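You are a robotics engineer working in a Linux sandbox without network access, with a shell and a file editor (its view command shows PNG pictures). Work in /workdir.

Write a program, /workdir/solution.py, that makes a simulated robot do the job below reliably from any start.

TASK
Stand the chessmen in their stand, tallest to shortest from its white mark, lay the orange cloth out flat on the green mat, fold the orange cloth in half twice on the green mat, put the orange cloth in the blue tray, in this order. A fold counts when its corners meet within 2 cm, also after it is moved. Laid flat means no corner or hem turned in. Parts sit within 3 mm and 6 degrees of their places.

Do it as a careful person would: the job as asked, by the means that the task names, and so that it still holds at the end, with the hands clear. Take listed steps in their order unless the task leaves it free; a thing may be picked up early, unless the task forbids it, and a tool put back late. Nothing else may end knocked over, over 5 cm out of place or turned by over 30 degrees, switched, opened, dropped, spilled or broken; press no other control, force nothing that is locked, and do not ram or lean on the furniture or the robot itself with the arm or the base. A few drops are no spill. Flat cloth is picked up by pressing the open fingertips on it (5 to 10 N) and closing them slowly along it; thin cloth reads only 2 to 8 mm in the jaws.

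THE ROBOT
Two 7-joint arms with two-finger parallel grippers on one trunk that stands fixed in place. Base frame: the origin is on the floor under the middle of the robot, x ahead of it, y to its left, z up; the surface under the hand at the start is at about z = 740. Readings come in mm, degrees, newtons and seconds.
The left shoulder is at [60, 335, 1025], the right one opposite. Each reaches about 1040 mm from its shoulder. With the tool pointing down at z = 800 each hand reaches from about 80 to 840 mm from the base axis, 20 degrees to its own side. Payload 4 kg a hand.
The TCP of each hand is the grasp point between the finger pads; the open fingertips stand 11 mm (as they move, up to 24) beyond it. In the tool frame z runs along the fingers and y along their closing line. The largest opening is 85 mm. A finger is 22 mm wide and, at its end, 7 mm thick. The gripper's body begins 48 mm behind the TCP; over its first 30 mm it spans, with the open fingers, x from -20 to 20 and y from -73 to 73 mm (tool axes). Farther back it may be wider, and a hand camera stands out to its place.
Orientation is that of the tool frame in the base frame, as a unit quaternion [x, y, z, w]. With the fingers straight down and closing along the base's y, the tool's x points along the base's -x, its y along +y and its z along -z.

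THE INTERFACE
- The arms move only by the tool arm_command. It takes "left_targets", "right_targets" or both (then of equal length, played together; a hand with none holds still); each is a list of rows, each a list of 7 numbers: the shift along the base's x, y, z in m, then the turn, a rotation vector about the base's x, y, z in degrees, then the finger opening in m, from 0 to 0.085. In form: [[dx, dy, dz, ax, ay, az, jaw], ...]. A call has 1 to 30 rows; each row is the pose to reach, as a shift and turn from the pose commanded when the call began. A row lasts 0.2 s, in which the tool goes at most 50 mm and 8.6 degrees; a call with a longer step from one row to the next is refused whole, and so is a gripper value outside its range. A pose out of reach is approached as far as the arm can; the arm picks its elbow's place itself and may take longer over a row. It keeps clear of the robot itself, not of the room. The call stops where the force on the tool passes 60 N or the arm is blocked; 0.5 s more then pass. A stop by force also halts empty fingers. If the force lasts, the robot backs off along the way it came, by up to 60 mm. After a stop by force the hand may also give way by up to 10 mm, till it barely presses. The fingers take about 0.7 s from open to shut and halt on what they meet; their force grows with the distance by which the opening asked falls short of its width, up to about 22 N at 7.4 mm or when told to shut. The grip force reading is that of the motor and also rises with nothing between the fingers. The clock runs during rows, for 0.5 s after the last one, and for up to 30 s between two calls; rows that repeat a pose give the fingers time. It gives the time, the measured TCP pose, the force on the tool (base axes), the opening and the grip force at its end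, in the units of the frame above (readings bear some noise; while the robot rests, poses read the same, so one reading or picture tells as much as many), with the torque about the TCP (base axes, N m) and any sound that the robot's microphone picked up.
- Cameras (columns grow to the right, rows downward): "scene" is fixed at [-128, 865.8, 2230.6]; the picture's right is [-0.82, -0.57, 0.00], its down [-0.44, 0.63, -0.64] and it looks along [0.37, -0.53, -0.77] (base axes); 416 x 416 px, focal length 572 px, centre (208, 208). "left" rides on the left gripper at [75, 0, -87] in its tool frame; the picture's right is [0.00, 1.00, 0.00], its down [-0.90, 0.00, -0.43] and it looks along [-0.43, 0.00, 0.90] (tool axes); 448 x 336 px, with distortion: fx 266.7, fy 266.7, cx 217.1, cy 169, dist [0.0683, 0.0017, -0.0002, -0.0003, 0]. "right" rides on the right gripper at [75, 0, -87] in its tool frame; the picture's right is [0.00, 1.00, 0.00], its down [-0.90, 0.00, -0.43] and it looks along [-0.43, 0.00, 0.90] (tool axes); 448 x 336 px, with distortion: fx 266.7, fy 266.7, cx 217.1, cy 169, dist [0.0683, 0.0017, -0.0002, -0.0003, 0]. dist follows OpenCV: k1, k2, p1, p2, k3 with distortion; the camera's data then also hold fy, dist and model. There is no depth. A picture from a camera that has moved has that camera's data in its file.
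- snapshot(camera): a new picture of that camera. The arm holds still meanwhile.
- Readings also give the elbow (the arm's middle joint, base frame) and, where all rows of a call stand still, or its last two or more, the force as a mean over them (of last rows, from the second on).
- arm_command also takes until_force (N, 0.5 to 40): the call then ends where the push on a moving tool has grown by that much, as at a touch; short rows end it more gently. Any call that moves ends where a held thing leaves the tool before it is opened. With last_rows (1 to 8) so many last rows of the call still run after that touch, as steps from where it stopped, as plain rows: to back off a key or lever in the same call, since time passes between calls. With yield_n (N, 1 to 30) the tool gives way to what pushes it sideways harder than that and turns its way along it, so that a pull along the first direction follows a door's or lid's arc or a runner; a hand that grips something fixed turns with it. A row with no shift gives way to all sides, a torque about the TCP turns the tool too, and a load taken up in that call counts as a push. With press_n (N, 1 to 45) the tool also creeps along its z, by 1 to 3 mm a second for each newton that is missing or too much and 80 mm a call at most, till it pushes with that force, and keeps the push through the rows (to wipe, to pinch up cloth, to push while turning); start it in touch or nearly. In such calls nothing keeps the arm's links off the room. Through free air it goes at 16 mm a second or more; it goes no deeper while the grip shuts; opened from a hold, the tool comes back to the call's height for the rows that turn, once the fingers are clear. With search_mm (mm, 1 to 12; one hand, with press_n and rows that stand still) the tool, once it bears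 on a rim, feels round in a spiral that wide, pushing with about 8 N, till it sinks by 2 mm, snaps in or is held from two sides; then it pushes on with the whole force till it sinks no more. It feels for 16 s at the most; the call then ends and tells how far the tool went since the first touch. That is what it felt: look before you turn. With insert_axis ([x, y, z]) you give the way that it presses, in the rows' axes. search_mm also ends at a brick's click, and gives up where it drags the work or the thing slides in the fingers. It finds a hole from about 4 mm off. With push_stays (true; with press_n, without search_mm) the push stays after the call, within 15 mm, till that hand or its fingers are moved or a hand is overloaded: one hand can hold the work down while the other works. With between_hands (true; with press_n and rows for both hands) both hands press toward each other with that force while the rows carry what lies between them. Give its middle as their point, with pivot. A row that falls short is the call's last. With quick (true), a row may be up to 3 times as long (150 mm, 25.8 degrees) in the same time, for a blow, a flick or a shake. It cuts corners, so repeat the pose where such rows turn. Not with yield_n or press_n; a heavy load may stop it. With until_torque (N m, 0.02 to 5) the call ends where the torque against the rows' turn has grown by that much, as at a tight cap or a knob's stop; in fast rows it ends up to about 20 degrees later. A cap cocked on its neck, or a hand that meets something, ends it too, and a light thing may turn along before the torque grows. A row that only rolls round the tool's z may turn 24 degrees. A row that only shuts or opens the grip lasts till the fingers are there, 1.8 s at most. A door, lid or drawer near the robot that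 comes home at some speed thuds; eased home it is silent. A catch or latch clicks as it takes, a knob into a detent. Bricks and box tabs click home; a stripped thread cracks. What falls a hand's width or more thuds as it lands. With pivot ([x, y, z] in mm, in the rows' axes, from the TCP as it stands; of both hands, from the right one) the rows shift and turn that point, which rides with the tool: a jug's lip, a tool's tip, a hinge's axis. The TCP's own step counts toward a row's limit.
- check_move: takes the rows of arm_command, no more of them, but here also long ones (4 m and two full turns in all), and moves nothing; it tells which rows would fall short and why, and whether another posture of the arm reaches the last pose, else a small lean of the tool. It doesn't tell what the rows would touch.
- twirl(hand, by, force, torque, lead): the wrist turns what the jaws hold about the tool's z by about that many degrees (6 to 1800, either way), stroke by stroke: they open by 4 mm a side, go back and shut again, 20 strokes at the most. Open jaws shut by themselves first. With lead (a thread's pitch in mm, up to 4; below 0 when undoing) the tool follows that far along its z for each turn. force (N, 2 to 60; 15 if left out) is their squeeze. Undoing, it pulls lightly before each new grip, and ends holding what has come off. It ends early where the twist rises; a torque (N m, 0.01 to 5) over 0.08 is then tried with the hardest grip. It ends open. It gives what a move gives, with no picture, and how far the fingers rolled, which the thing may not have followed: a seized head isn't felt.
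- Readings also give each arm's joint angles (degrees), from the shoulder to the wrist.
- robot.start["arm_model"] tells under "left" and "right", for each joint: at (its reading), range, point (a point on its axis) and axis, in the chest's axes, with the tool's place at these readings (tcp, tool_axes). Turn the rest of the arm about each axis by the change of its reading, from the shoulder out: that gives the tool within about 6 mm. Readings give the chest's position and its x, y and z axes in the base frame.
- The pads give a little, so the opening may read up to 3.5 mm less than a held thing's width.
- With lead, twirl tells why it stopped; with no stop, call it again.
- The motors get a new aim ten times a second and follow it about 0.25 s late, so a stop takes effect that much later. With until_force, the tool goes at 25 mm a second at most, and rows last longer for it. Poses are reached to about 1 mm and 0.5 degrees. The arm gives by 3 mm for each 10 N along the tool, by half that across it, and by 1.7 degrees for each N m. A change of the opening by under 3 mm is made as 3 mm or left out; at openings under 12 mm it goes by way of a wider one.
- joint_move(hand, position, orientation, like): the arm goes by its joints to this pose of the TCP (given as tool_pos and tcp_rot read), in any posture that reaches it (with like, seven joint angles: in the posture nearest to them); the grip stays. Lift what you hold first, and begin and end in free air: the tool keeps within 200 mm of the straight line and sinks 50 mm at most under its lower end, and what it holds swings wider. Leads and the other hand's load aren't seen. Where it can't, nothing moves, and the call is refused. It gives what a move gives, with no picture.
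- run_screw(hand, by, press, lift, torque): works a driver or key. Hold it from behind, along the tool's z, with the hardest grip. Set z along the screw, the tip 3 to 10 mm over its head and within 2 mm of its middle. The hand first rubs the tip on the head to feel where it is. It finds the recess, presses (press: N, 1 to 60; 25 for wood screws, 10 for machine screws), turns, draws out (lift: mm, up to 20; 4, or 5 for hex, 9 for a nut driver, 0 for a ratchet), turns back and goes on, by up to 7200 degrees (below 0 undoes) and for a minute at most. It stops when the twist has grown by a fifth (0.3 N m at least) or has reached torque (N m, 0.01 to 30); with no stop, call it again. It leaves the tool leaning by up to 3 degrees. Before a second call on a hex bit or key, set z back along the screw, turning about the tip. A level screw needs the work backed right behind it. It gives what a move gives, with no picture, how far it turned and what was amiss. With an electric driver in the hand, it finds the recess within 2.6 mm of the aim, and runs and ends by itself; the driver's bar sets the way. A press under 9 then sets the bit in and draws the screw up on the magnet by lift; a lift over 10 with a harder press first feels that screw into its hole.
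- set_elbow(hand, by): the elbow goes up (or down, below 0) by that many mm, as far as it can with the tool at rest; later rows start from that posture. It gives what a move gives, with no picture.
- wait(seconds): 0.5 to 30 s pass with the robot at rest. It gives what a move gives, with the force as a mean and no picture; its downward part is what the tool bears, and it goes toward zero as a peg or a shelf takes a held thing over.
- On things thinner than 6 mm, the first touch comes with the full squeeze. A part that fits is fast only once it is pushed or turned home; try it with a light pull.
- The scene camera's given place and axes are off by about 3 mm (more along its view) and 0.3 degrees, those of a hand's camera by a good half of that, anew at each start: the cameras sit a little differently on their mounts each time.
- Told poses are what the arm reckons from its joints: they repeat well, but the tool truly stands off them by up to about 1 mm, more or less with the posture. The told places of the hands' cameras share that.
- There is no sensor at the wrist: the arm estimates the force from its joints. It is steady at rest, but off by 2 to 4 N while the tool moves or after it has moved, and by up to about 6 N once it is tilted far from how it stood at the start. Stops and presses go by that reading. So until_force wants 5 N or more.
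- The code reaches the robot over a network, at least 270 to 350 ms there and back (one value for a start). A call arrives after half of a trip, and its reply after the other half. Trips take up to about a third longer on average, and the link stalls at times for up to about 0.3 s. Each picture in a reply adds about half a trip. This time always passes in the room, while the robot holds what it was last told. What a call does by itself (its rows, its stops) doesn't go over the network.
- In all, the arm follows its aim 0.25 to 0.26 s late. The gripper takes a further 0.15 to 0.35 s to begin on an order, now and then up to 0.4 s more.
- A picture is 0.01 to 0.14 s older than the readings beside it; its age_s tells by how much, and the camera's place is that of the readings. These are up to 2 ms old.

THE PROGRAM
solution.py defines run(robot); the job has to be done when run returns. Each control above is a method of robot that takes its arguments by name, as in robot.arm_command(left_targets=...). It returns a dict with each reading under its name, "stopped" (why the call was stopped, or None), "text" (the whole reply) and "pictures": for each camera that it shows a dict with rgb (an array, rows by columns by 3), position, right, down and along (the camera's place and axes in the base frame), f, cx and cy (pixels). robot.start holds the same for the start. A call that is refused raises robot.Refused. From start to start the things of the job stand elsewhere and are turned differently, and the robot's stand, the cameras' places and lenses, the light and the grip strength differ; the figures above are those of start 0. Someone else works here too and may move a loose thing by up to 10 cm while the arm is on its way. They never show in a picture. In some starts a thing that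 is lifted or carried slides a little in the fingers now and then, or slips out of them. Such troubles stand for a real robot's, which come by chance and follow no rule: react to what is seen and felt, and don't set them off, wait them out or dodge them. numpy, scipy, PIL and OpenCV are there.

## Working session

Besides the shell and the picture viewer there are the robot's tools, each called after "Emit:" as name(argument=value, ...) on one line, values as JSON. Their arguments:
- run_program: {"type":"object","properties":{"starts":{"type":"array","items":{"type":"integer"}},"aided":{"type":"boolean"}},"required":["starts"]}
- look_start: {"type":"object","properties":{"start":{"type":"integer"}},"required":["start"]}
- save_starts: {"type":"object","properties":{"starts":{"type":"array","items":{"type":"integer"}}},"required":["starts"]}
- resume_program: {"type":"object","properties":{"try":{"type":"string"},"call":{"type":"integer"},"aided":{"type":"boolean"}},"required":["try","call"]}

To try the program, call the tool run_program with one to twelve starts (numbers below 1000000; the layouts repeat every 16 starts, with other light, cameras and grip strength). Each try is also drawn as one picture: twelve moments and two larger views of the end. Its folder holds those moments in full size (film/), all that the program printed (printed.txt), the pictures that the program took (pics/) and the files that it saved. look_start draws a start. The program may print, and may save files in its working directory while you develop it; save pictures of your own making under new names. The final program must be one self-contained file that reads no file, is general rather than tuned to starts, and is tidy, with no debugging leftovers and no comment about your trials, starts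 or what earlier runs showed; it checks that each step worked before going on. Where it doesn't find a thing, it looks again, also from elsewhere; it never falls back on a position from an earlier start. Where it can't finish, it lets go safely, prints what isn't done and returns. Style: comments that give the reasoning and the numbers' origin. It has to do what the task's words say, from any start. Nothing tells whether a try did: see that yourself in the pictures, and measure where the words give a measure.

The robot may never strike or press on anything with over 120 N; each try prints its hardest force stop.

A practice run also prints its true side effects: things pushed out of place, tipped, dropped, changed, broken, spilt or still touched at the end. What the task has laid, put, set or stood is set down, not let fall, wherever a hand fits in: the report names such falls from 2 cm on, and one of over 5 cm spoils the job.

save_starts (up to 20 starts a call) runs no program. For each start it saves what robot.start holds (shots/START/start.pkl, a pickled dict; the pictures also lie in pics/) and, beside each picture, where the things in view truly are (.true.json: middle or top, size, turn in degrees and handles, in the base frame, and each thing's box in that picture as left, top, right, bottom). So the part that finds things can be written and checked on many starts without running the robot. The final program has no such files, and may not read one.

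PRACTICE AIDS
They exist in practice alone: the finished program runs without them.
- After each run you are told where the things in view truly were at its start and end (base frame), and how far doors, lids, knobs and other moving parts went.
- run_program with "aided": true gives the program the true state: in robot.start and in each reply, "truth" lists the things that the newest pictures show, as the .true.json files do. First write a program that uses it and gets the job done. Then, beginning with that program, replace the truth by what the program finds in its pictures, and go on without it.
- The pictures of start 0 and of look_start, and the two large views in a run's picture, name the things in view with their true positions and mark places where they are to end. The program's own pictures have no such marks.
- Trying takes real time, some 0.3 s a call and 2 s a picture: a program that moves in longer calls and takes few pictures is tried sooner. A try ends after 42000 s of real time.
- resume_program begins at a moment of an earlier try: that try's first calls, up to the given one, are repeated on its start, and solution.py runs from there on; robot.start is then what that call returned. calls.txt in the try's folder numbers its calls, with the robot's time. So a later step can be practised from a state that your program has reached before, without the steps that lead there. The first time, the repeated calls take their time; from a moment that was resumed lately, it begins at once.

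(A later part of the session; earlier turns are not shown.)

```bash
cd /workdir && cat dev/at.py; ls runs/126_start128 runs/126_start128/pics; cat dev/parts/dbg2.py | head -60
```

```text
import sys,re,glob,os; sys.path.insert(0,'/workdir/dev')
from lib import *
# at.py TAG[,TAG] nth cols scale rundirs : the pictures taken with those log lines
tags=sys.argv[1].split(','); nth=[int(x) for x in sys.argv[2].split(',')]; ims=[]
for d in sys.argv[5:]:
    calls=[l.split() for l in open(d+'/calls.txt')]; snaps=[float(c[1]) for c in calls if c[3]=='snapshot']
    pics=sorted(glob.glob(d+'/pics/*.png')); pics=[p for p in pics if not os.path.basename(p).startswith('000')]
    pics=pics[-len(snaps):] if len(pics)>len(snaps) else pics; snaps=snaps[-len(pics):]
    for tag,n in zip(tags,nth):
        l=[l for l in open(d+'/log.txt') if l.startswith(tag+' c')][n]; t=int(re.search(r' c(\d+)',l).group(1))
        k=int(np.argmin(abs(np.array(snaps)-t-0.3))); im=cv2.imread(pics[k])[...,::-1].astype(np.float32)*1.3
        im=np.ascontiguousarray(cv2.resize(im,None,fx=float(sys.argv[4]),fy=float(sys.argv[4]),interpolation=cv2.INTER_CUBIC)); cv2.putText(im,d[-3:]+' '+tag,(3,15),0,0.55,(255,255,0),1); ims.append(im)
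save('dev/v.png',tile(ims,int(sys.argv[3])))
runs/126_start128:
calls.txt
film
film.png
log.txt
map_001_scan.jpg
map_001_scan.pkl
map_002_scan.jpg
map_002_scan.pkl
map_003_scan.jpg
map_003_scan.pkl
map_004_scan.jpg
map_004_scan.pkl
pics
printed.txt
solution.py

runs/126_start128/pics:
198_scene.json
198_scene.png
200_right.json
200_right.png
201_right.json
201_right.png
203_right.json
203_right.png
205_right.json
205_right.png
207_right.json
207_right.png
216_right.json
216_right.png
220_right.json
220_right.png
222_right.json
222_right.png
229_right.json
229_right.png
231_right.json
231_right.png
238_left.json
238_left.png
240_left.json
240_left.png
243_left.json
243_left.png
246_left.json
246_left.png
250_right.json
250_right.png
253_right.json
253_right.png
256_right.json
256_right.png
259_right.json
259_right.png
262_right.json
262_right.png
264_right.json
264_right.png
271_right.json
271_right.png
273_right.json
273_right.png
275_right.json
275_right.png
283_right.json
283_right.png
285_right.json
285_right.png
288_right.json
288_right.png
290_right.json
290_right.png
296_right.json
296_right.png
298_right.json
298_right.png

import re,pickle
np.set_printoptions(precision=1,suppress=True,linewidth=250)
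LOGF=open('log.txt','w')
def fmt(v):
    if isinstance(v,(float,np.floating)): return '%.2f'%v
    if isinstance(v,(list,tuple)): return '['+' '.join(fmt(x) for x in v)+']'
    return re.sub(r'\s+',' ',str(v)).replace('[ ','[')
def LOG(*a): print(*[fmt(x) for x in a],file=LOGF,flush=True)
def NOTES(r):
    for l in r['text'].split('\n'):
        if not l.startswith(('left_','right_','chest','clock','taken')) and 'joints allow' not in l and 'as much as was asked' not in l: LOG('    >',l[:200])
def TRUE(a,tag,name,*v):
    r=a.read; h='left'
    t=[(np.array(x['centre']),x['tilt'] if 'brass' in x['name'] else x['yaw']) for x in r.get('truth',[]) if ('brass' in x['name'] and name in x['name']) or 'stand' in x['name']]
    LOG(tag,name,'t%.0f'%r['clock'],np.array(r[h+'_tool_pos']),'w%s'%r[h+'_width'],*v,'|',t)
    NOTES(r)
def TCLOTH(a):
    t=[x for x in a.read.get('truth',[]) if 'cloth' in x['name']]
    return t[0] if t else None
def STATE(w,tag,*hands):
    r=w.at.read; c=TCLOTH(w.at)
    LOG('  ',tag,'t%.0f'%r['clock'],*[x for h in hands for x in (h[0],np.array(r[h+'_tool_pos']).round().astype(int),'y%.0f l%.0f'%(w.at.pose(h).yaw,norm(w.at.pose(h).lean)),'F',np.array(r[h+'_wrist_force']),'w%s'%r[h+'_width'])])
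    NOTES(r)
NMAP=[0]
def MAP(w,m,tag,pictures=None):
    c=TCLOTH(w.at); cs=m.corners(); NMAP[0]+=1
    a=np.ascontiguousarray(m.rgb.copy())
    px=lambda p:tuple(int(round(v)) for v in (np.array(p[:2])-m.grid.low)[::-1])
    for k in cs:
        if k.score>0.3:
            for h in k.hems: cv2.line(a,px(k.tip),px(k.tip+h*22),(0,255,0) if k.free else (0,255,255),1)
            cv2.putText(a,'%.2f'%k.score,px(k.tip+[-4,4]),0,0.45,(255,255,255),1)
    T=np.array(c['own_corners']) if c else None
    for t in (T if c else []): cv2.circle(a,px(t),4,(255,0,255),1)
    cv2.putText(a,'%d %s t%.0f o%.2f'%(NMAP[0],tag,w.at.read['clock'],m.openness),(3,a.shape[0]-6),0,0.5,(255,255,0),1)
    cv2.imwrite('map_%03d_%s.jpg'%(NMAP[0],tag),np.clip(a,0,255).astype(np.uint8)[...,::-1],[1,90])
    if pictures: pickle.dump(dict(pics=[dict(p.__dict__,rgb=np.float16(p.rgb),soft=None,brass=None,free=np.uint8(p.free)) for p in pictures],low=m.grid.low,shape=m.cloth.shape,truth=c,mat=w.at.mat.middle),open('map_%03d_%s.pkl'%(NMAP[0],tag),'wb'))
    LOG('MAP',NMAP[0],tag,'t%.0f'%w.at.read['clock'],'open',m.openness,[(k.tip.round().astype(int),k.score,'F' if k.free else '', ('e%.0f'%np.linalg.norm(T[:,:2]-k.tip,axis=1).min()) if c else '') for k in cs[:5]],'|',c and (T.round().astype(int),c['top_z'],c['lies_open']))
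def TC(a,ref=None):
    c=TCLOTH(a)
    if not c: return None
    T=np.array(c['own_corners']); D=np.linalg.norm(T[:,None,:2]-T[None,:,:2],axis=-1)
    return (T.round().astype(int),"top",c["top_z"],"max",D.max(),"pairs",np.sort(D,1)[:,1].max())+(((T-T[np.argmin(T[:,2])]).round().astype(int),) if D.max()<60 else ())
def setup(robot):
    at=Station(robot); at.gains={h:np.array([1.15,1.2,1.25]) for h in HANDS}
    at.shoot('scene'); T=at.read['truth']
    get=lambda n,k:[t for t in T if n in t['name'] and k in t]
    mat=get('green mat','top')[0]['top'][:2]
    at.mat=Frame(mat,0.0); at.leaflet=Frame((mat[0]+178,mat[1]+300),0.0)
    pts=[leaflet_points(at.leaflet)]
    for t in get('stand','centre'):
        pts.append(Frame(t['centre'][:2],t['yaw']).out(np.moveaxis(np.mgrid[-130:131:10,-26:27:13,760:761],0,-1).reshape(-1,3)))
    for t in get('brass','centre'):
        pts.append(np.array([[t['centre'][0]+a,t['centre'][1]+b,z] for a in(-10,10) for b in(-10,10) for z in np.arange(760,2*t['centre'][2]-752,10)]))
    w=ClothWork(at,np.concatenate([p for p in pts if len(p)]))
    tr=get('tray','centre'); w.tray=Frame(tr[0]['centre'][:2],wrap(tr[0]['yaw'],90.0)) if tr else Frame((mat[0]-60,mat[1]-340),0.0)
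    LOG('setup',mat,w.tray.middle,w.tray.turn,len(w.fixed))
    at.go_home('left')
    at.move('right',in_reach('right',Pose((mat[0]-80,mat[1]-120,1040),0,jaw=at.jaw['right'])))
```

View /workdir/runs/126_start128/film.png

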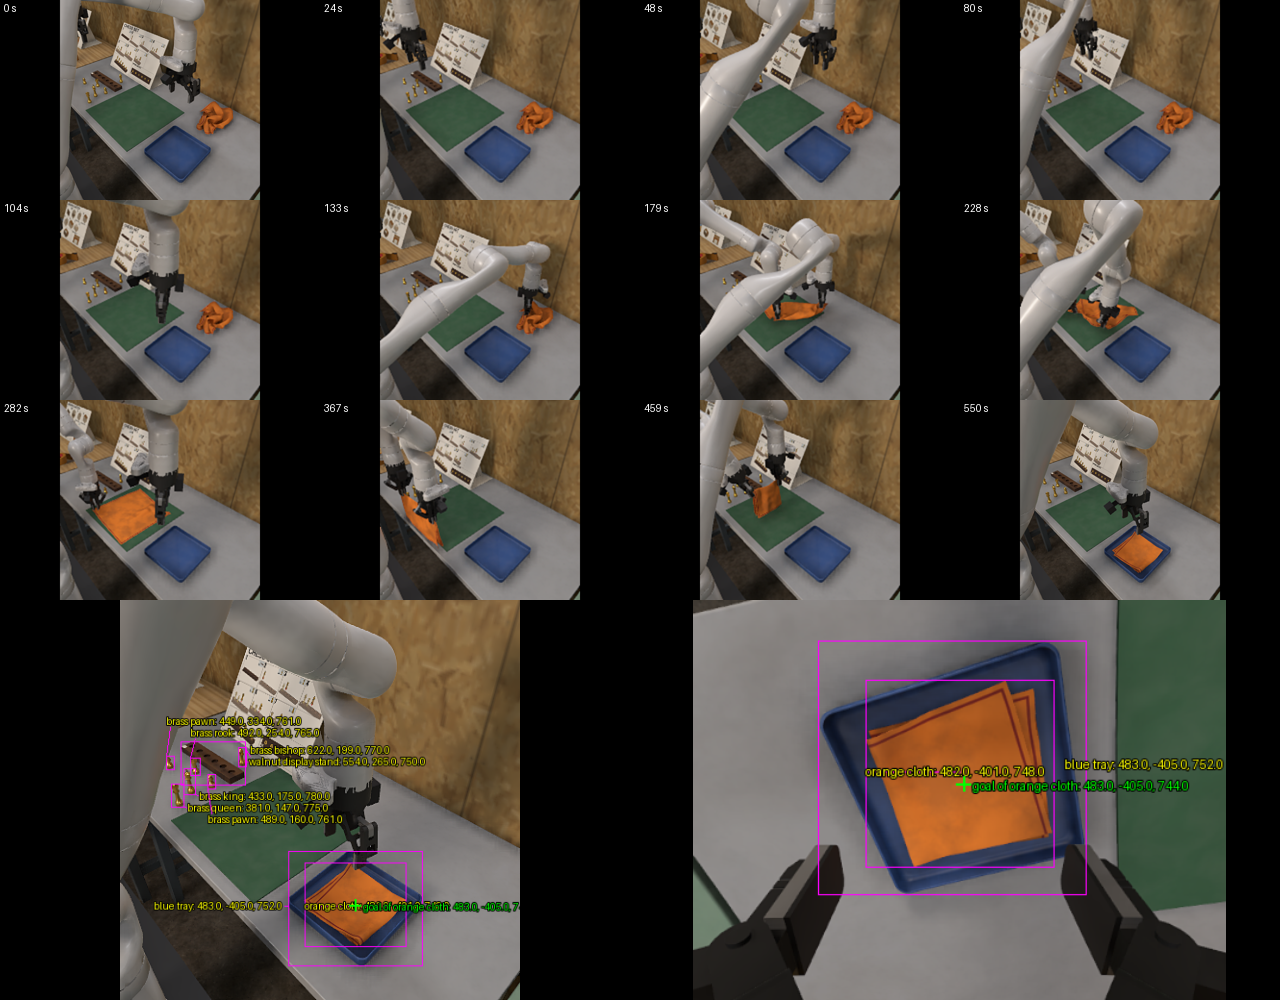

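```bash
cd /workdir && python3 dev/ph.py runs/125_* runs/116_* runs/11[0-5]_* 2>/dev/null | grep odd | cut -c1-200; for d in runs/125_*; do grep -h "^PINCHED H\|^PINCHED C" $d/log.txt | sed 's/\[\[\[.*\]\] top/top/' | cut -c1-60 | tr '\n' ' '; echo; done
```

```text
  odd0 | g31,15,16 H2.5 dy+3-1 | C3.1 | UP dz 16 0 -0 18 | D -5,-14 1,-12 | G -5,-14 0,-12 t20 | B0.0/2.5 -3,-9 0,-12 | 
  odd0 | g29,16,16 H2.8 dy+1+0 | C4.7 | UP dz 17 3 -3 20 | D -5,-12 4,-13 | G -5,-12 3,-13 t22 | B4.7/3.1 -4,-9 3,-14 | S -3,-8 5,-14 | D3 3,0 1,-20 | G3 3,1 1,-20 t22
  odd1 | g28,15,15 H2.5 dy-6+3 | C2.9 | UP dz 10 -2 2 6 | D 1,-11 1,-10 | G 0,-11 0,-10 t13 | B12.7/3.6 0,-12 0,-10 | S 2,-16 3,-9 | D3 2,-15 2,-11 | G3 2,-13 2,-12 t18
  odd0 | g29,14,12 H2.4 dy-2+0 | C4.8 | UP dz 18 1 -1 22 | D -13,-19 -1,-15 | G -13,-18 -1,-14 t23
  odd1 | g25,14,14 H2.4 dy-4+3 | C2.8 | UP dz 28 -2 2 16 | D -9,-17 3,-18 | G -9,-16 2,-18 t21
  odd0 | g33,15,14 H1.9 dy+5-6 | C4.0 | UP dz 14 2 -2 18 | D -3,-6 7,-11 | G -3,-7 7,-12 t13 | B4.8/3.5 -2,-4 7,-12 | S -2,-2 10,-10 | D3 -1,0 8,-13 | G3 -1,0 8,-14 t19
  odd0 | g28,15,15 H2.3 dy+5+3 | C3.2 | UP dz 3 4 -4 -1 | D 8,-2 5,-1 | G 7,-3 5,-1 t13 | 
  odd1 | g28,14,13 H2.3 dy+1+1 | C4.9 | UP dz 17 -6 6 6 | D -12,-22 -3,-11 | G -12,-20 -2,-11 t23
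  odd0 | g30,16,16 H1.9 dy+3-5 | C3.8 | UP dz 14 0 -0 20 | D -7,-13 1,-12 | G -7,-14 1,-13 t20 | B0.0/3.2 -6,-13 1,-9
  odd0 | g25,14,14 H2.0 dy+3-2 | C2.7 | UP dz 10 0 -0 8 | D -4,-9 -1,-13 | G -5,-9 -1,-12 t16 | B4.4/3.6 -7,-8 0,-12 | S -5,-5 2,-10 | D3 -4,-1 0,-10 | G3 -4,0 0,-10 t17
  odd0 | g21,14,13 H2.1 dy+2-6 | C2.4 | UP dz 2 3 -3 10 | D 1,-4 11,-1 | G 0,-4 10,-2 t14 | B6.3/3.6 -5,-5 12,3 | S -8,-10 13,11 | D3 -14,-24 12,14 | G3 -14,-24 12,14 t21 | 
  odd1 | g22,12,12 H2.1 dy-12+4 | C4.8 | UP dz 11 -1 1 2 | D 6,-12 -4,-12 | G 6,-12 -4,-12 t28 | B6.9/3.3 5,-12 -4,-15 | S 7,-7 0,-12 | D3 8,-15 0,-9 | G3 8,-15 0,-9 t29
  odd1 | g26,15,15 H2.0 dy-4+4 | C2.8 | UP dz 2 -2 2 0 | D 3,0 3,-8 | G 0,-2 3,-9 t17 | B11.2/3.2 -2,-6 3,-9 | S -4,-9 3,-9 | D3 -6,-16 -2,-13 | G3 -10,-18 -2,-14 t21 | 
  odd0 | g26,15,15 H2.0 dy-1-6 | C4.4 | UP dz 4 1 -1 11 | D 4,-4 24,-22 | G 3,-4 23,-22 t16 | B6.8/4.4 0,-7 23,-23 | S 0,-3 23,-23 | D3 0,-3 3,-5 | G3 0,-2 4,-4 t13
  odd1 | g26,14,14 H2.4 dy-8+5 | C5.1 | UP dz 8 -2 2 -1 | D -2,-10 4,-5 | G -2,-10 4,-5 t15 | B14.1/3.6 -2,-10 4,-5 | S -3,-16 3,-6 | D3 -5,-18 0,-7 | G3 -5,-18 0,-7 t18 | 
  odd0 | g25,14,14 H2.4 dy+2+0 | C5.7 | UP dz -0 2 -2 2 | D 2,0 5,-6 | G 1,0 4,-6 t15 | B5.1/4.5 -4,-4 5,-7 | S -3,0 4,-8 | D3 -2,1 -2,-7 | G3 -1,1 -2,-7 t16
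  odd1 | g25,14,14 H2.5 dy+3+2 | C4.8 | UP dz 18 -4 4 10 | D -7,-12 -6,-14 | G -7,-11 -6,-13 t18 | B5.9/3.6 -10,-22 -6,-14 | S -11,-23 -5,-12 | D3 -7,-16 -6,-14 | G3 -7,-15 -7,-16 t27
  odd1 | g30,18,13,12 H2.4 dy+3-3 | C2.8 | UP dz 30 2 -2 18 | D -13,-19 -2,-19 | G -12,-18 -2,-19 t20 | 
  odd1 | g27,16,15 H2.0 dy-11+9 | C3.2 | UP dz 9 -2 2 1 | D 1,-4 5,-6 | G 1,-6 5,-6 t17 | B12.8/3.6 -1,-8 5,-6 | S 0,-17 3,-8 | D3 2,-7 -4,-13 | G3 4,-5 -3,-14 t18
  odd0 | g25,15,14 H1.9 dy+0+3 | C5.1 | UP dz 4 -1 1 4 | D 3,-1 6,-4 | G 2,-3 6,-4 t15 | B6.7/4.8 2,-2 5,-5 | S 2,0 7,-4 | D3 2,1 0,-7 | G3 2,0 0,-7 t17
  odd0 | g30,16,15 H2.3 dy+17-4 | C6.5 | UP dz -2 6 -6 -2 | D -7,9 -1,3 | G -8,7 -1,3 t21 | B12.9/4.2 -12,-1 -1,3 | S -19,-12 -2,2 | D3 -19,-14 -6,0 | G3 -20,-12 -6,0 t24
  odd1 | g28,15,15 H2.1 dy-3+6 | C2.9 | UP dz 4 -4 4 2 | D 6,-3 10,-5 | G 5,-4 9,-5 t19 | B6.0/3.1 2,-5 9,-5 | S 2,-3 10,-5 | D3 2,-8 5,-5 | G3 2,-4 5,-5 t18
  odd0 | g29,16,14 H2.4 dy+5-7 | C2.0 | UP dz 1 3 -3 9 | D 0,0 28,-24 | G -1,-1 28,-24 t27 | B7.6/7.6 0,0 25,-26 | S -1,-2 30,-21 | D3 -1,-3 5,-7 | G3 0,0 5,-8 t17
  odd1 | g28,14,14 H3.9 dy+0+2 | C5.2 | UP dz 22 0 0 12 | D -5,-11 1,-10 | G -4,-9 1,-10 t18 | B11.2/5.2 -5,-13 1,-9 | S -3,-16 4,-9 | D3 1,-10 2,-10 | G3 1,-9 2,-10 t16
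  odd0 | g28,16,15 H3.9 dy+0-2 | C4.4 | UP dz 4 2 -2 2 | D 12,0 12,0 | G 11,0 12,0 t27 | 
  odd1 | g27,15,14 H2.1 dy+0+4 | C5.2 | UP dz 1 -5 5 0 | D 0,0 4,-4 | G -1,-1 4,-4 t16 | B12.5/3.9 -2,-3 4,-5 | S -6,-9 4,-6 | D3 -9,-12 1,-5 | G3 -9,-10 1,-5 t14
  odd1 | g25,15,14 H2.4 dy-2+4 | C5.5 | UP dz 4 -2 2 4 | D 8,4 -2,-10 | G 8,3 -2,-10 t18 | B7.9/3.5 7,2 -1,-9 | S 5,-4 0,-8 | D3 4,-5 1,-6 | G3 4,-3 1,-6 t14
  odd0 | g29,15,14 H2.4 dy+0-1 | C5.9 | UP dz 4 0 -0 10 | D 5,2 8,-5 | G 3,0 8,-5 t21 | B8.4/4.4 -2,-4 6,-6 | S 0,-2 6,-7 | D3 0,0 2,-4 | G3 1,0 2,-4 t15
  odd1 | g25,14,15 H2.1 dy-5+7 | C4.5 | UP dz 7 -2 2 5 | D 3,-1 0,-19 | G 1,-4 0,-19 t20 | B3.9/3.3 2,-4 0,-20 | S 0,-3 0,-18 | D3 0,-2 -1,-12 | G3 0,-2 -1,-13 t19
  odd0 | g28,13,13 H2.1 dy+4-4 | C2.7 | UP dz 1 4 -4 -1 | D 4,2 8,-8 | G 4,0 7,-8 t19 | 
  odd1 | g26,13,13 H2.1 dy-6+4 | C2.4 | UP dz 17 -1 1 10 | D 11,-4 4,-15 | G 11,-6 4,-14 t22 | B3.9/3.3 10,-4 4,-15 | S 5,-3 2,-14 | D3 8,-4 -3,-16 | G3 7,-3 -4,-17 t20
  odd0 | g30,14,14 H2.8 dy+3-4 | C4.3 | UP dz -1 1 -1 5 | D 6,7 -4,-8 | G 4,4 -4,-8 t18 | B6.8/4.0 -3,-4 -4,-8 | S -2,-1 -5,-8 | D3 -2,-1 -6,-6 | G3 -1,1 -6,-5 t15
  odd1 | g26,14,14 H2.4 dy-3+3 | C1.8 | UP dz 28 -2 2 14 | D -8,-15 -5,-18 | G -8,-15 -5,-19 t27 | B5.2/2.1 -12,-20 -2,-16
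  odd1 | g25,12,11 H1.5 dy-42-12
  odd0 | g25,14,13 H2.7 dy+1-1 | C3.9 | UP dz -2 2 -2 2 | D 7,8 -4,-9 | G 4,5 -5,-9 t18 | B7.4/3.9 -3,-2 -4,-10 | S -3,-1 -4,-9 | D3 -2,-3 -4,-7 | G3 -2,-3 -3,-8 t17
  odd0 | g28,13,14 H3.2 dy+3-8 | C1.9 | UP dz 4 6 -6 2 | D -16,2 -5,-16 | G -12,-1 8,-14 t19 | B6.4/2.9 -10,0 8,-15
  odd0 | g24,12,12 H0.9 dy+9-5 | g24,12,12,28,15,12 H2.7 dy+8-19 | C2.1 | UP dz 21 27 -27 0 | D -8,-16 0,-15 | G -8,-16 0,-15 t28
  odd1 | g24,15,13 H2.0 dy+1+2 | C2.9 | UP dz -0 -0 0 -0 | D 7,7 -4,-10 | G 3,1 -5,-11 t19 | B6.7/2.9 2,1 -5,-11
  odd0 | g28,14,14 H2.0 dy-2+4 | C4.4 | UP dz 16 -2 2 -0 | D 1,-3 -3,-7 | G 2,-3 -2,-7 t15 | B4.8/3.6 -3,-6 -3,-8 | S -1,-1 -1,-8 | D3 -1,0 -1,-10 | G3 1,0 0,-10 t17
  odd0 | g28,16,15 H2.8 dy+6-5 | C4.8 | UP dz 2 2 -2 4 | D 7,5 -3,-11 | G 4,2 -3,-11 t18 | B6.0/4.4 -3,-7 -3,-12 | S -2,-6 0,-10 | D3 2,3 2,-9 | G3 2,4 3,-9 t17
  odd0 | g24,13,12 H2.3 dy+3+1 | C2.9 | UP dz -2 0 0 -1 | D 8,5 -3,-13 | G 6,3 -4,-12 t19 | B5.2/4.4 7,5 -4,-14 | S 4,8 -2,-14 | D3 2,4 -2,-13 | G3 3,4 -2,-13 t20
  odd0 | g27,14,14 H2.6 dy-3+2 | C3.3 | UP dz 0 0 -0 -0 | D 13,6 -5,-12 | G 10,3 -4,-12 t19 | B6.3/4.3 10,4 -4,-12 | S 8,3 -7,-11 | D3 5,1 -7,-8 | G3 5,1 -7,-8 t18
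PINCHED H c423 2.50 85.20 top 779.00 max 252.02 pairs 3.00] PINCHED C c440 2.50 3.10 top 797.00 max 251.01 pairs 0.00] PINCHED H c1136 2.80 85.20 top 773.00 max 253.01 pairs 3.00] PINCHED C c1157 2.50 4.70 top 796.00 max 253.02 pairs 3.16] 
PINCHED H c328 2.50 85.10 top 774.00 max 255.00 pairs 10.00] PINCHED C c350 2.50 2.90 top 797.00 max 257.01 pairs 9.90] 
PINCHED H c569 2.40 85.20 top 780.00 max 249.01 pairs 2.83] PINCHED C c590 2.40 4.80 top 796.00 max 251.02 pairs 2.00] 
PINCHED H c489 2.40 85.20 top 775.00 max 254.01 pairs 4.00] PINCHED C c508 2.40 2.80 top 794.00 max 254.01 pairs 4.12] 
PINCHED H c335 1.90 85.10 top 779.00 max 253.01 pairs 7.21] PINCHED C c357 1.90 4.00 top 797.00 max 255.16 pairs 7.21] 
PINCHED H c312 2.30 85.30 top 772.00 max 256.02 pairs 5.10] PINCHED C c329 2.30 3.20 top 795.00 max 253.16 pairs 6.40] PINCHED H c1171 2.30 85.30 top 772.00 max 250.01 pairs 1.41] PINCHED C c1193 2.30 4.90 top 793.00 max 252.01 pairs 1.00] 
PINCHED H c381 1.90 85.10 top 777.00 max 253.02 pairs 5.10] PINCHED C c403 1.90 3.80 top 796.00 max 250.16 pairs 4.00] 
PINCHED H c364 2.00 85.20 top 778.00 max 250.00 pairs 3.16] PINCHED C c384 2.00 2.70 top 795.00 max 249.07 pairs 2.24] 
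PINCHED H c479 2.10 85.20 top 771.00 max 257.01 pairs 6.71] PINCHED C c498 2.10 2.40 top 795.00 max 257.24 pairs 6.71] PINCHED H c1233 2.10 84.90 top 773.00 max 254.03 pairs 13.89 PINCHED C c1257 2.10 4.80 top 794.00 max 257.12 pairs 11.70] 
PINCHED H c368 2.00 85.20 top 775.00 max 253.00 pairs 4.12] PINCHED C c386 2.00 2.80 top 795.00 max 253.07 pairs 5.39] PINCHED H c952 2.00 85.20 top 771.00 max 251.03 pairs 10.00] PINCHED C c974 2.00 4.40 top 794.00 max 253.10 pairs 10.82] 
PINCHED H c489 2.40 85.20 top 776.00 max 256.01 pairs 9.43] PINCHED C c510 2.40 5.10 top 798.00 max 255.07 pairs 7.81] PINCHED H c1075 2.40 85.20 top 776.00 max 253.00 pairs 2.00] PINCHED C c1096 2.40 5.70 top 796.00 max 255.10 pairs 3.16] 
PINCHED H c629 2.50 85.10 top 774.00 max 255.05 pairs 3.16] PINCHED C c651 2.50 4.80 top 795.00 max 251.16 pairs 3.00] 
```

```bash
cd /workdir && python3 dev/at.py "PINCHED H,PINCHED C,UP,DOWN" 0,0,1,1 4 0.75 runs/126_start128 runs/125_start128 runs/125_start130 runs/125_start138
```

```text
(no output)
```

View /workdir/dev/v.png

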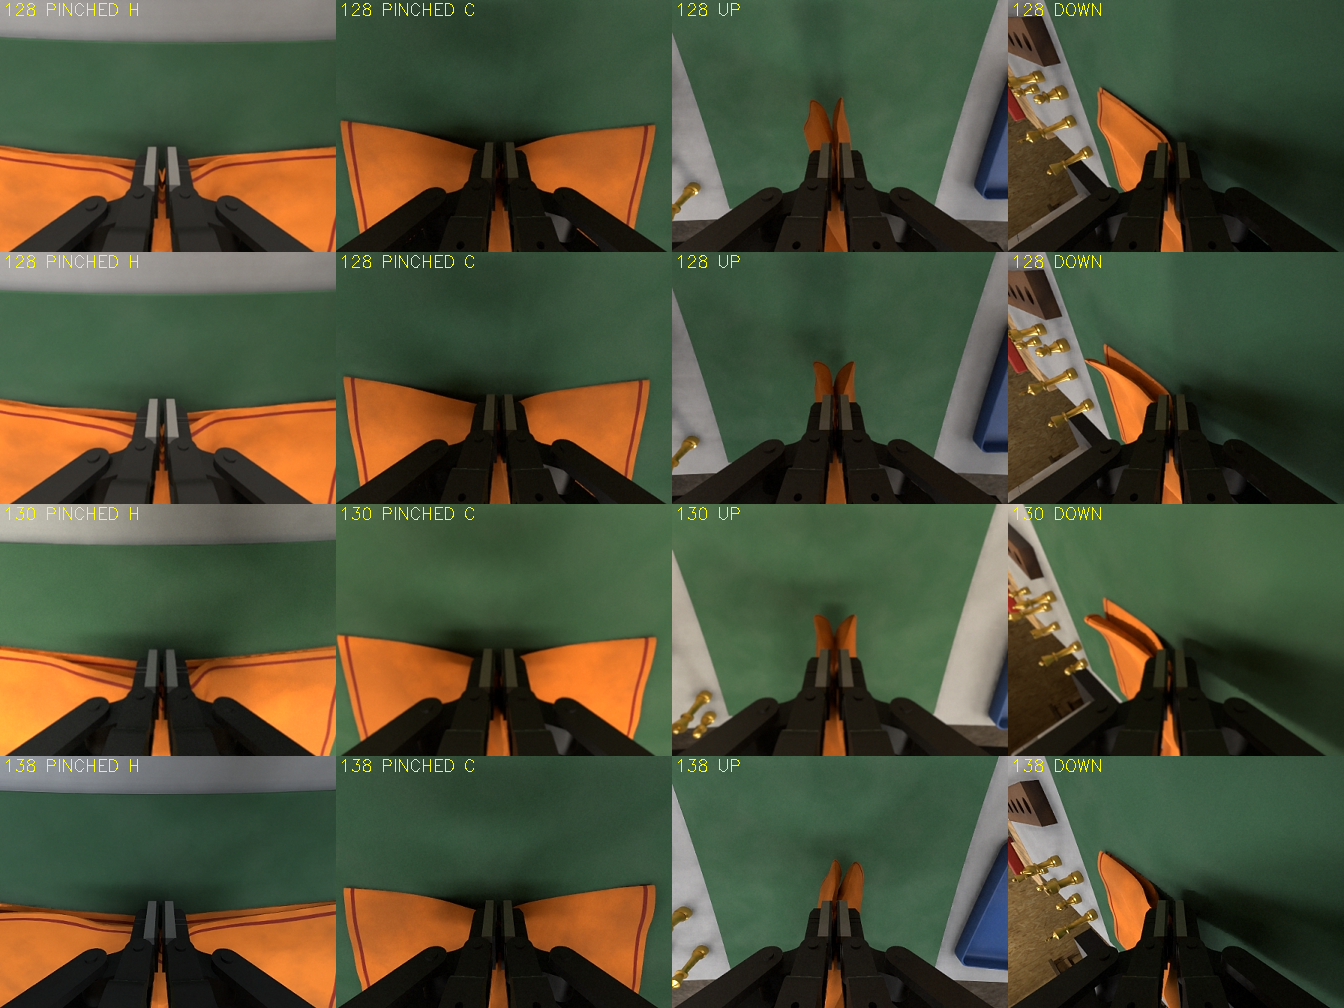

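```bash
cd /workdir && cat dev/parts/10_motion.py dev/parts/40_station.py; cat dev/parts/r4.py dev/callat.sh
```

```text
import math

import cv2
import numpy as np
from scipy import ndimage, optimize
from scipy.spatial.transform import Rotation

HANDS = ("left", "right")
SIDE = {"left": 1, "right": -1}             # sign of y on a hand's own side
OTHER = {"left": "right", "right": "left"}

# ---- The robot, from its description (mm, degrees, newtons)
SHOULDER = {"left": np.array([60.0, 335.0, 1025.0]), "right": np.array([60.0, -335.0, 1025.0])}
UPPER_ARM, FOREARM, WRIST_TO_TCP = 420.0, 315.0, 310.0      # lengths in the arm model
NEAREST, REACH = 258.0, 726.0               # shoulder to wrist, a little short of the elbow's two ends
CAMERA_AT = np.array([75.0, 0.0, -87.0])    # a hand's camera in its tool frame
CAMERA_AXES = np.array([[0.0, 1.0, 0.0], [-0.903, 0.0, -0.43], [-0.43, 0.0, 0.903]]).T    # its right, down, along
DOWN = np.diag([-1.0, 1.0, -1.0])           # fingers down, camera toward the robot: yaw 0
OPEN = 85.0
TABLE = 740.0
WORK_AREA = ((200.0, -640.0), (960.0, 620.0))               # what the hands reach of the table


class GiveUp(Exception):
    """A step can't be finished; the text says what isn't done."""


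def unit(v):
    v = np.asarray(v, float)
    return v / max(np.linalg.norm(v), 1e-9)


def norm(v):
    return float(np.linalg.norm(v))


def heading(v):
    return math.degrees(math.atan2(v[1], v[0]))


def toward(degrees):
    return np.array([math.cos(math.radians(degrees)), math.sin(math.radians(degrees))])


def across(v):
    """v turned a quarter to the left."""
    return np.array([-v[1], v[0]])


def wrap(degrees, period=360.0):
    return (degrees + period / 2) % period - period / 2


def tip_length(jaw):
    """How far the fingertips stand beyond the TCP: they swing on an arc from 11 mm (open) to 24."""
    return 24.0 - 60.0 + math.sqrt(60.0 ** 2 - (jaw / 2 - 5.0) ** 2)


class Pose:
    """A hand's place, yaw (not wrapped), lean (the way the wrist leans, in degrees) and opening."""

    def __init__(self, p, yaw, lean=(0.0, 0.0), jaw=OPEN):
        self.p, self.yaw = np.array(p, float), float(yaw)
        self.lean, self.jaw = np.array(lean, float), float(jaw)

    def but(self, p=None, yaw=None, lean=None, jaw=None, by=(0.0, 0.0, 0.0)):
        return Pose((self.p if p is None else np.array(p, float)) + by, self.yaw if yaw is None else yaw,
                    self.lean if lean is None else lean, self.jaw if jaw is None else jaw)

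    @property
    def axes(self):
        tip = Rotation.from_rotvec([-self.lean[1], self.lean[0], 0.0], degrees=True)
        return (tip * Rotation.from_euler("z", self.yaw, degrees=True)).as_matrix() @ DOWN

    @property
    def wrist(self):
        return self.p - self.axes[:, 2] * WRIST_TO_TCP

    @property
    def tips(self):
        """The point between the fingertips, at the height of their lowest edge (a finger is 22 mm wide)."""
        axes = self.axes
        drop = 11.0 * abs(axes[2, 0]) + self.jaw / 2 * abs(axes[2, 1])
        return self.p + axes[:, 2] * tip_length(self.jaw) - [0.0, 0.0, drop]

    def with_tips(self, xy, z):
        return self.but(by=np.array([xy[0], xy[1], z]) - self.tips)


def yaw_range(hand, xy):
    """The last joint is at its end when the camera points back along the forearm: keep 12 degrees off that.
    The elbow stands outward, which turns the forearm inward by 10 degrees or more."""
    forearm = heading(np.asarray(xy[:2]) - SHOULDER[hand][:2]) - 10.0 * SIDE[hand]
    return (forearm + 12.0, forearm + 320.0) if hand == "left" else (forearm - 320.0, forearm - 12.0)


def yaws_closing_along(hand, xy, line):
    """The one or two yaws within the last joint's range at which the fingers close along that line."""
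    low, high = yaw_range(hand, xy)
    first = low + (heading(line) - 90.0 - low) % 180.0
    return [yaw for yaw in (first, first + 180.0) if yaw <= high]


def strain(hand, pose):
    """Above 0 where a pose is out of reach (mm), or bends the wrist too far back (5 to the degree)."""
    arm = pose.wrist - SHOULDER[hand]
    length = norm(arm)
    cosine = (length ** 2 + FOREARM ** 2 - UPPER_ARM ** 2) / (2 * length * FOREARM)
    # The forearm lies below the line to the wrist by up to that angle; by half of it with the elbow outward.
    rise = math.asin(arm[2] / length) - 0.5 * math.acos(np.clip(cosine, -1.0, 1.0))
    forearm = np.append(unit(arm[:2]) * math.cos(rise), math.sin(rise))
    bend = math.degrees(math.acos(np.clip(forearm @ pose.axes[:, 2], -1.0, 1.0)))
    return max(length - REACH, NEAREST - length, 5.0 * (bend - 110.0))


def in_reach(hand, pose, line=None, most=60):
    """The pose, leaned toward the shoulder (or away, if too near) as the reach needs; the fingertips keep their place.
    With a line, it leans only along that."""
    way = unit((SHOULDER[hand] - pose.p)[:2]) * (1.0 if norm(pose.wrist - SHOULDER[hand]) > NEAREST else -1.0)
    if line is not None:
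        way = line if line @ way > 0 else -line
    tips, tried = pose.tips, []
    for angle in range(0, most + 1):
        leaned = pose.but(lean=pose.lean + way * angle).with_tips(tips[:2], tips[2])
        if strain(hand, leaned) <= 0:
            return leaned
        tried.append(leaned)
    return min(tried, key=lambda leaned: strain(hand, leaned))


class Arms:
    """Moves the hands along waypoints and keeps the newest readings."""

    def __init__(self, robot):
        self.robot = robot
        self.read = dict(robot.start)
        self.jaw = {hand: OPEN if self.width(hand) > 80 else self.width(hand) for hand in HANDS}

    def note(self, reply):
        self.read.update(reply)
        return reply["stopped"]

    def width(self, hand):
        return self.read[hand + "_width"]

    def force(self, hand):
        return np.array(self.read[hand + "_wrist_force"])

    def pose(self, hand):
        axes = Rotation.from_quat(self.read[hand + "_tcp_rot"]).as_matrix()
        up = -axes[:, 2]
        lean = unit(up[:2]) * math.degrees(math.acos(np.clip(up[2], -1.0, 1.0)))
        level = Pose((0, 0, 0), 0.0, lean).axes.T @ axes
        yaw = -heading(level[:2, 0])
        # The last joint reads 180 where the camera points back along the forearm: that unwraps the yaw.
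        forearm = heading(np.array(self.read[hand + "_tool_pos"]) - self.read[hand + "_elbow"])
        rough = forearm + SIDE[hand] * (180.0 - self.read[hand + "_joint angles"][6])
        return Pose(self.read[hand + "_tool_pos"], rough + wrap(yaw - rough), lean, self.jaw[hand])

    def spaced(self, ways, step, turn):
        """{hand: [poses]} from where the hands are through those waypoints, at most step mm and turn degrees apart."""
        poses = {hand: [self.pose(hand)] for hand in ways}
        for goals in zip(*ways.values()):
            pairs = [(poses[hand][-1], goal) for hand, goal in zip(ways, goals)]
            count = max(math.ceil(max(norm(b.p - a.p) / step, 1e-6,
                                      math.hypot(b.yaw - a.yaw, norm(b.lean - a.lean)) / turn)) for a, b in pairs)
            for hand, (a, b) in zip(ways, pairs):
                poses[hand] += [Pose(a.p + (b.p - a.p) * f, a.yaw + (b.yaw - a.yaw) * f,
                                     a.lean + (b.lean - a.lean) * f, b.jaw) for f in np.arange(1, count + 1) / count]
        return poses

    def follow(self, ways, step=45.0, rest=0, **options):
        """Plays {hand: [waypoints]} together, and rests for some rows. Gives why it was stopped, or None."""
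        poses = self.spaced({hand: way + way[-1:] * rest for hand, way in ways.items()}, step, 7.5)
        # 22 rows turn by less than half a turn, so that a row's rotation vector is never ambiguous.
        for first in range(1, len(next(iter(poses.values()))), 22):
            # A hand that has fallen short in the call before gets extra rows.
            stopped = self.play(self.spaced({hand: way[first:first + 22] for hand, way in poses.items()}, 49.0, 8.0),
                                **options)
            if stopped:
                return stopped
        return None

    def play(self, ways, **options):
        """One call, a row to each pose after the first, which stands for the pose that is commanded now."""
        return self.command({hand: [[*pose.p - way[0].p,
                                     *Rotation.from_matrix(pose.axes @ way[0].axes.T).as_rotvec(degrees=True), pose.jaw]
                                    for pose in way[1:]] for hand, way in ways.items()}, **options)

    def move(self, hand, *way, **options):
        return self.follow({hand: list(way)}, **options)

    def shift(self, steps, **options):
        """Plain rows {hand: [(dx, dy, dz, opening)]} in mm from the commanded pose, which keeps a push up."""
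        return self.command({hand: [[x, y, z, 0.0, 0.0, 0.0, jaw] for x, y, z, jaw in way]
                             for hand, way in steps.items()}, **options)

    def command(self, rows, **options):
        """Sends {hand: rows in mm and degrees}. A refusal counts as a stop."""
        targets = {hand + "_targets": (np.array(way) / (1000, 1000, 1000, 1, 1, 1, 1000)).tolist()
                   for hand, way in rows.items()}
        try:
            reply = self.robot.arm_command(**targets, **options)
        except self.robot.Refused as error:
            LOG("REFUSED", error)
            return str(error)
        self.jaw.update({hand: way[-1][-1] for hand, way in rows.items()})
        return self.note(reply)


# ---- The robot at its table

class LookAgain(Exception):
    """Things aren't as they were last seen."""


class Station(Arms):
    """The arms with their cameras, and what stays put around them: the mat and the leaflet."""
    POSTURE = [-30.0, 28.0, -55.0, 95.0, 25.0, 72.0, 115.0]        # elbow outward and up; both arms read alike
    VIEWS = {"left": ((370, 300, 15), (580, 300, 15), (520, 150, 90), (520, 380, 90)),         # x, y, yaw
             "right": ((620, -300, -10), (560, -40, 0), (370, -60, 0), (370, -280, -10))}

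    def __init__(self, robot):
        super().__init__(robot)
        self.gains, self.mat, self.leaflet = {}, None, None

    def shoot(self, hand):
        reply = self.robot.snapshot(camera=hand)
        self.read["truth"] = reply.get("truth", [])  # DEBUG
        return reply["pictures"][hand]

    def look(self, hand):
        return Picture(self.shoot(hand), self.width(hand), self.gains[hand])

    def survey(self, hand, turn=0, views=None):
        """Wide views from over the hand's side of the table; each further turn takes them from other places."""
        shift = toward(100.0 * turn) * min(turn, 2) * 25.0
        shots = []
        for x, y, yaw in views or self.VIEWS[hand]:
            xy = np.array([x, y]) + shift
            pose = Pose((*xy, 1060.0), np.clip(yaw, *yaw_range(hand, xy)), jaw=self.jaw[hand])
            self.move(hand, in_reach(hand, pose))
            shots.append(self.shoot(hand))
        if hand not in self.gains:
            self.gains[hand] = white_balance(shots)
        return [Picture(shot, self.width(hand), self.gains[hand]) for shot in shots]

    def get_bearings(self):
        self.go_home(*HANDS)
        for turn in range(3):
            pictures = self.survey("right", turn)
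            self.go_home("right")
            pictures += self.survey("left", turn)
            self.mat, self.leaflet = find_flat(pictures, green, MAT_TOP, MAT_SIZE), find_leaflet(pictures)
            LOG("mat", self.mat and (self.mat.middle, self.mat.turn), "leaflet", self.leaflet and (self.leaflet.middle, self.leaflet.turn))
            if self.mat is not None:
                return
        raise GiveUp("the green mat isn't in view")

    def past_mat(self, xy):
        """How far beyond the mat's edge that is; below 0 on the mat."""
        return np.abs(self.mat.within(xy)).max(axis=-1) - MAT_SIZE / 2

    def ground(self, xy):
        return np.where(self.past_mat(xy) < 0, MAT_TOP, TABLE)

    def on_leaflet(self, xy):
        """Whether a place lies behind the leaflet's foot, where its printed chessmen would seem to be."""
        if self.leaflet is None:
            return False
        ahead, along = self.leaflet.within(xy)
        return ahead > -6.0 and abs(along) < LEAFLET_WIDTH / 2 + ahead

    def home(self, hand):
        return Pose((380.0, 420.0 * SIDE[hand], 1040.0), 50.0 * SIDE[hand], jaw=self.jaw[hand])

    def go_home(self, *hands):
        """Up and out of the way, in the posture that the yaw ranges count on."""
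        for hand in hands:
            now, home = self.pose(hand), self.home(hand)
            if norm(now.p - home.p) < 5.0 and abs(now.yaw - home.yaw) < 5.0:
                continue
            if now.p[2] < 950:
                self.move(hand, in_reach(hand, now.but(p=(*now.p[:2], 960.0))))
            try:
                self.note(self.robot.joint_move(hand=hand, position=list(home.p), like=self.POSTURE,
                                                orientation=list(Rotation.from_matrix(home.axes).as_quat())))
            except self.robot.Refused as error:
                LOG("joint_move refused", error)
                self.move(hand, home)
def run(robot):
    at,w=setup(robot); f=Folding(w)
    half=f.look_at(Frame(at.mat.out((-40.0,-7.0)),0.0)); TT(w,'HALF','right')
    try: f.pack(f.twice(half)); print('DONE')
    except LookAgain as why: print(why); LOG('FAILED',why)
Folding.GAP=30.0
#!/bin/bash
# callat.sh rundir TAG [n]: the call at which the nth log line with that tag (FLAT or F1 map) happened
d=runs/$1; n=${2:-1}
t=$(grep "^FLAT" $d/log.txt | sed -n ${n}p | awk '{print $2}')
awk -v t=$t '$2<=t+0.01{c=$1} END{print "flat",c}' $d/calls.txt
t=$(awk -v n=$n '/^FLAT/{k++} k==n && /^MAP/{print $4; exit}' $d/log.txt | tr -d t)
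awk -v t=$t '$2<=t+0.6{c=$1} END{print "half",c}' $d/calls.txt
```

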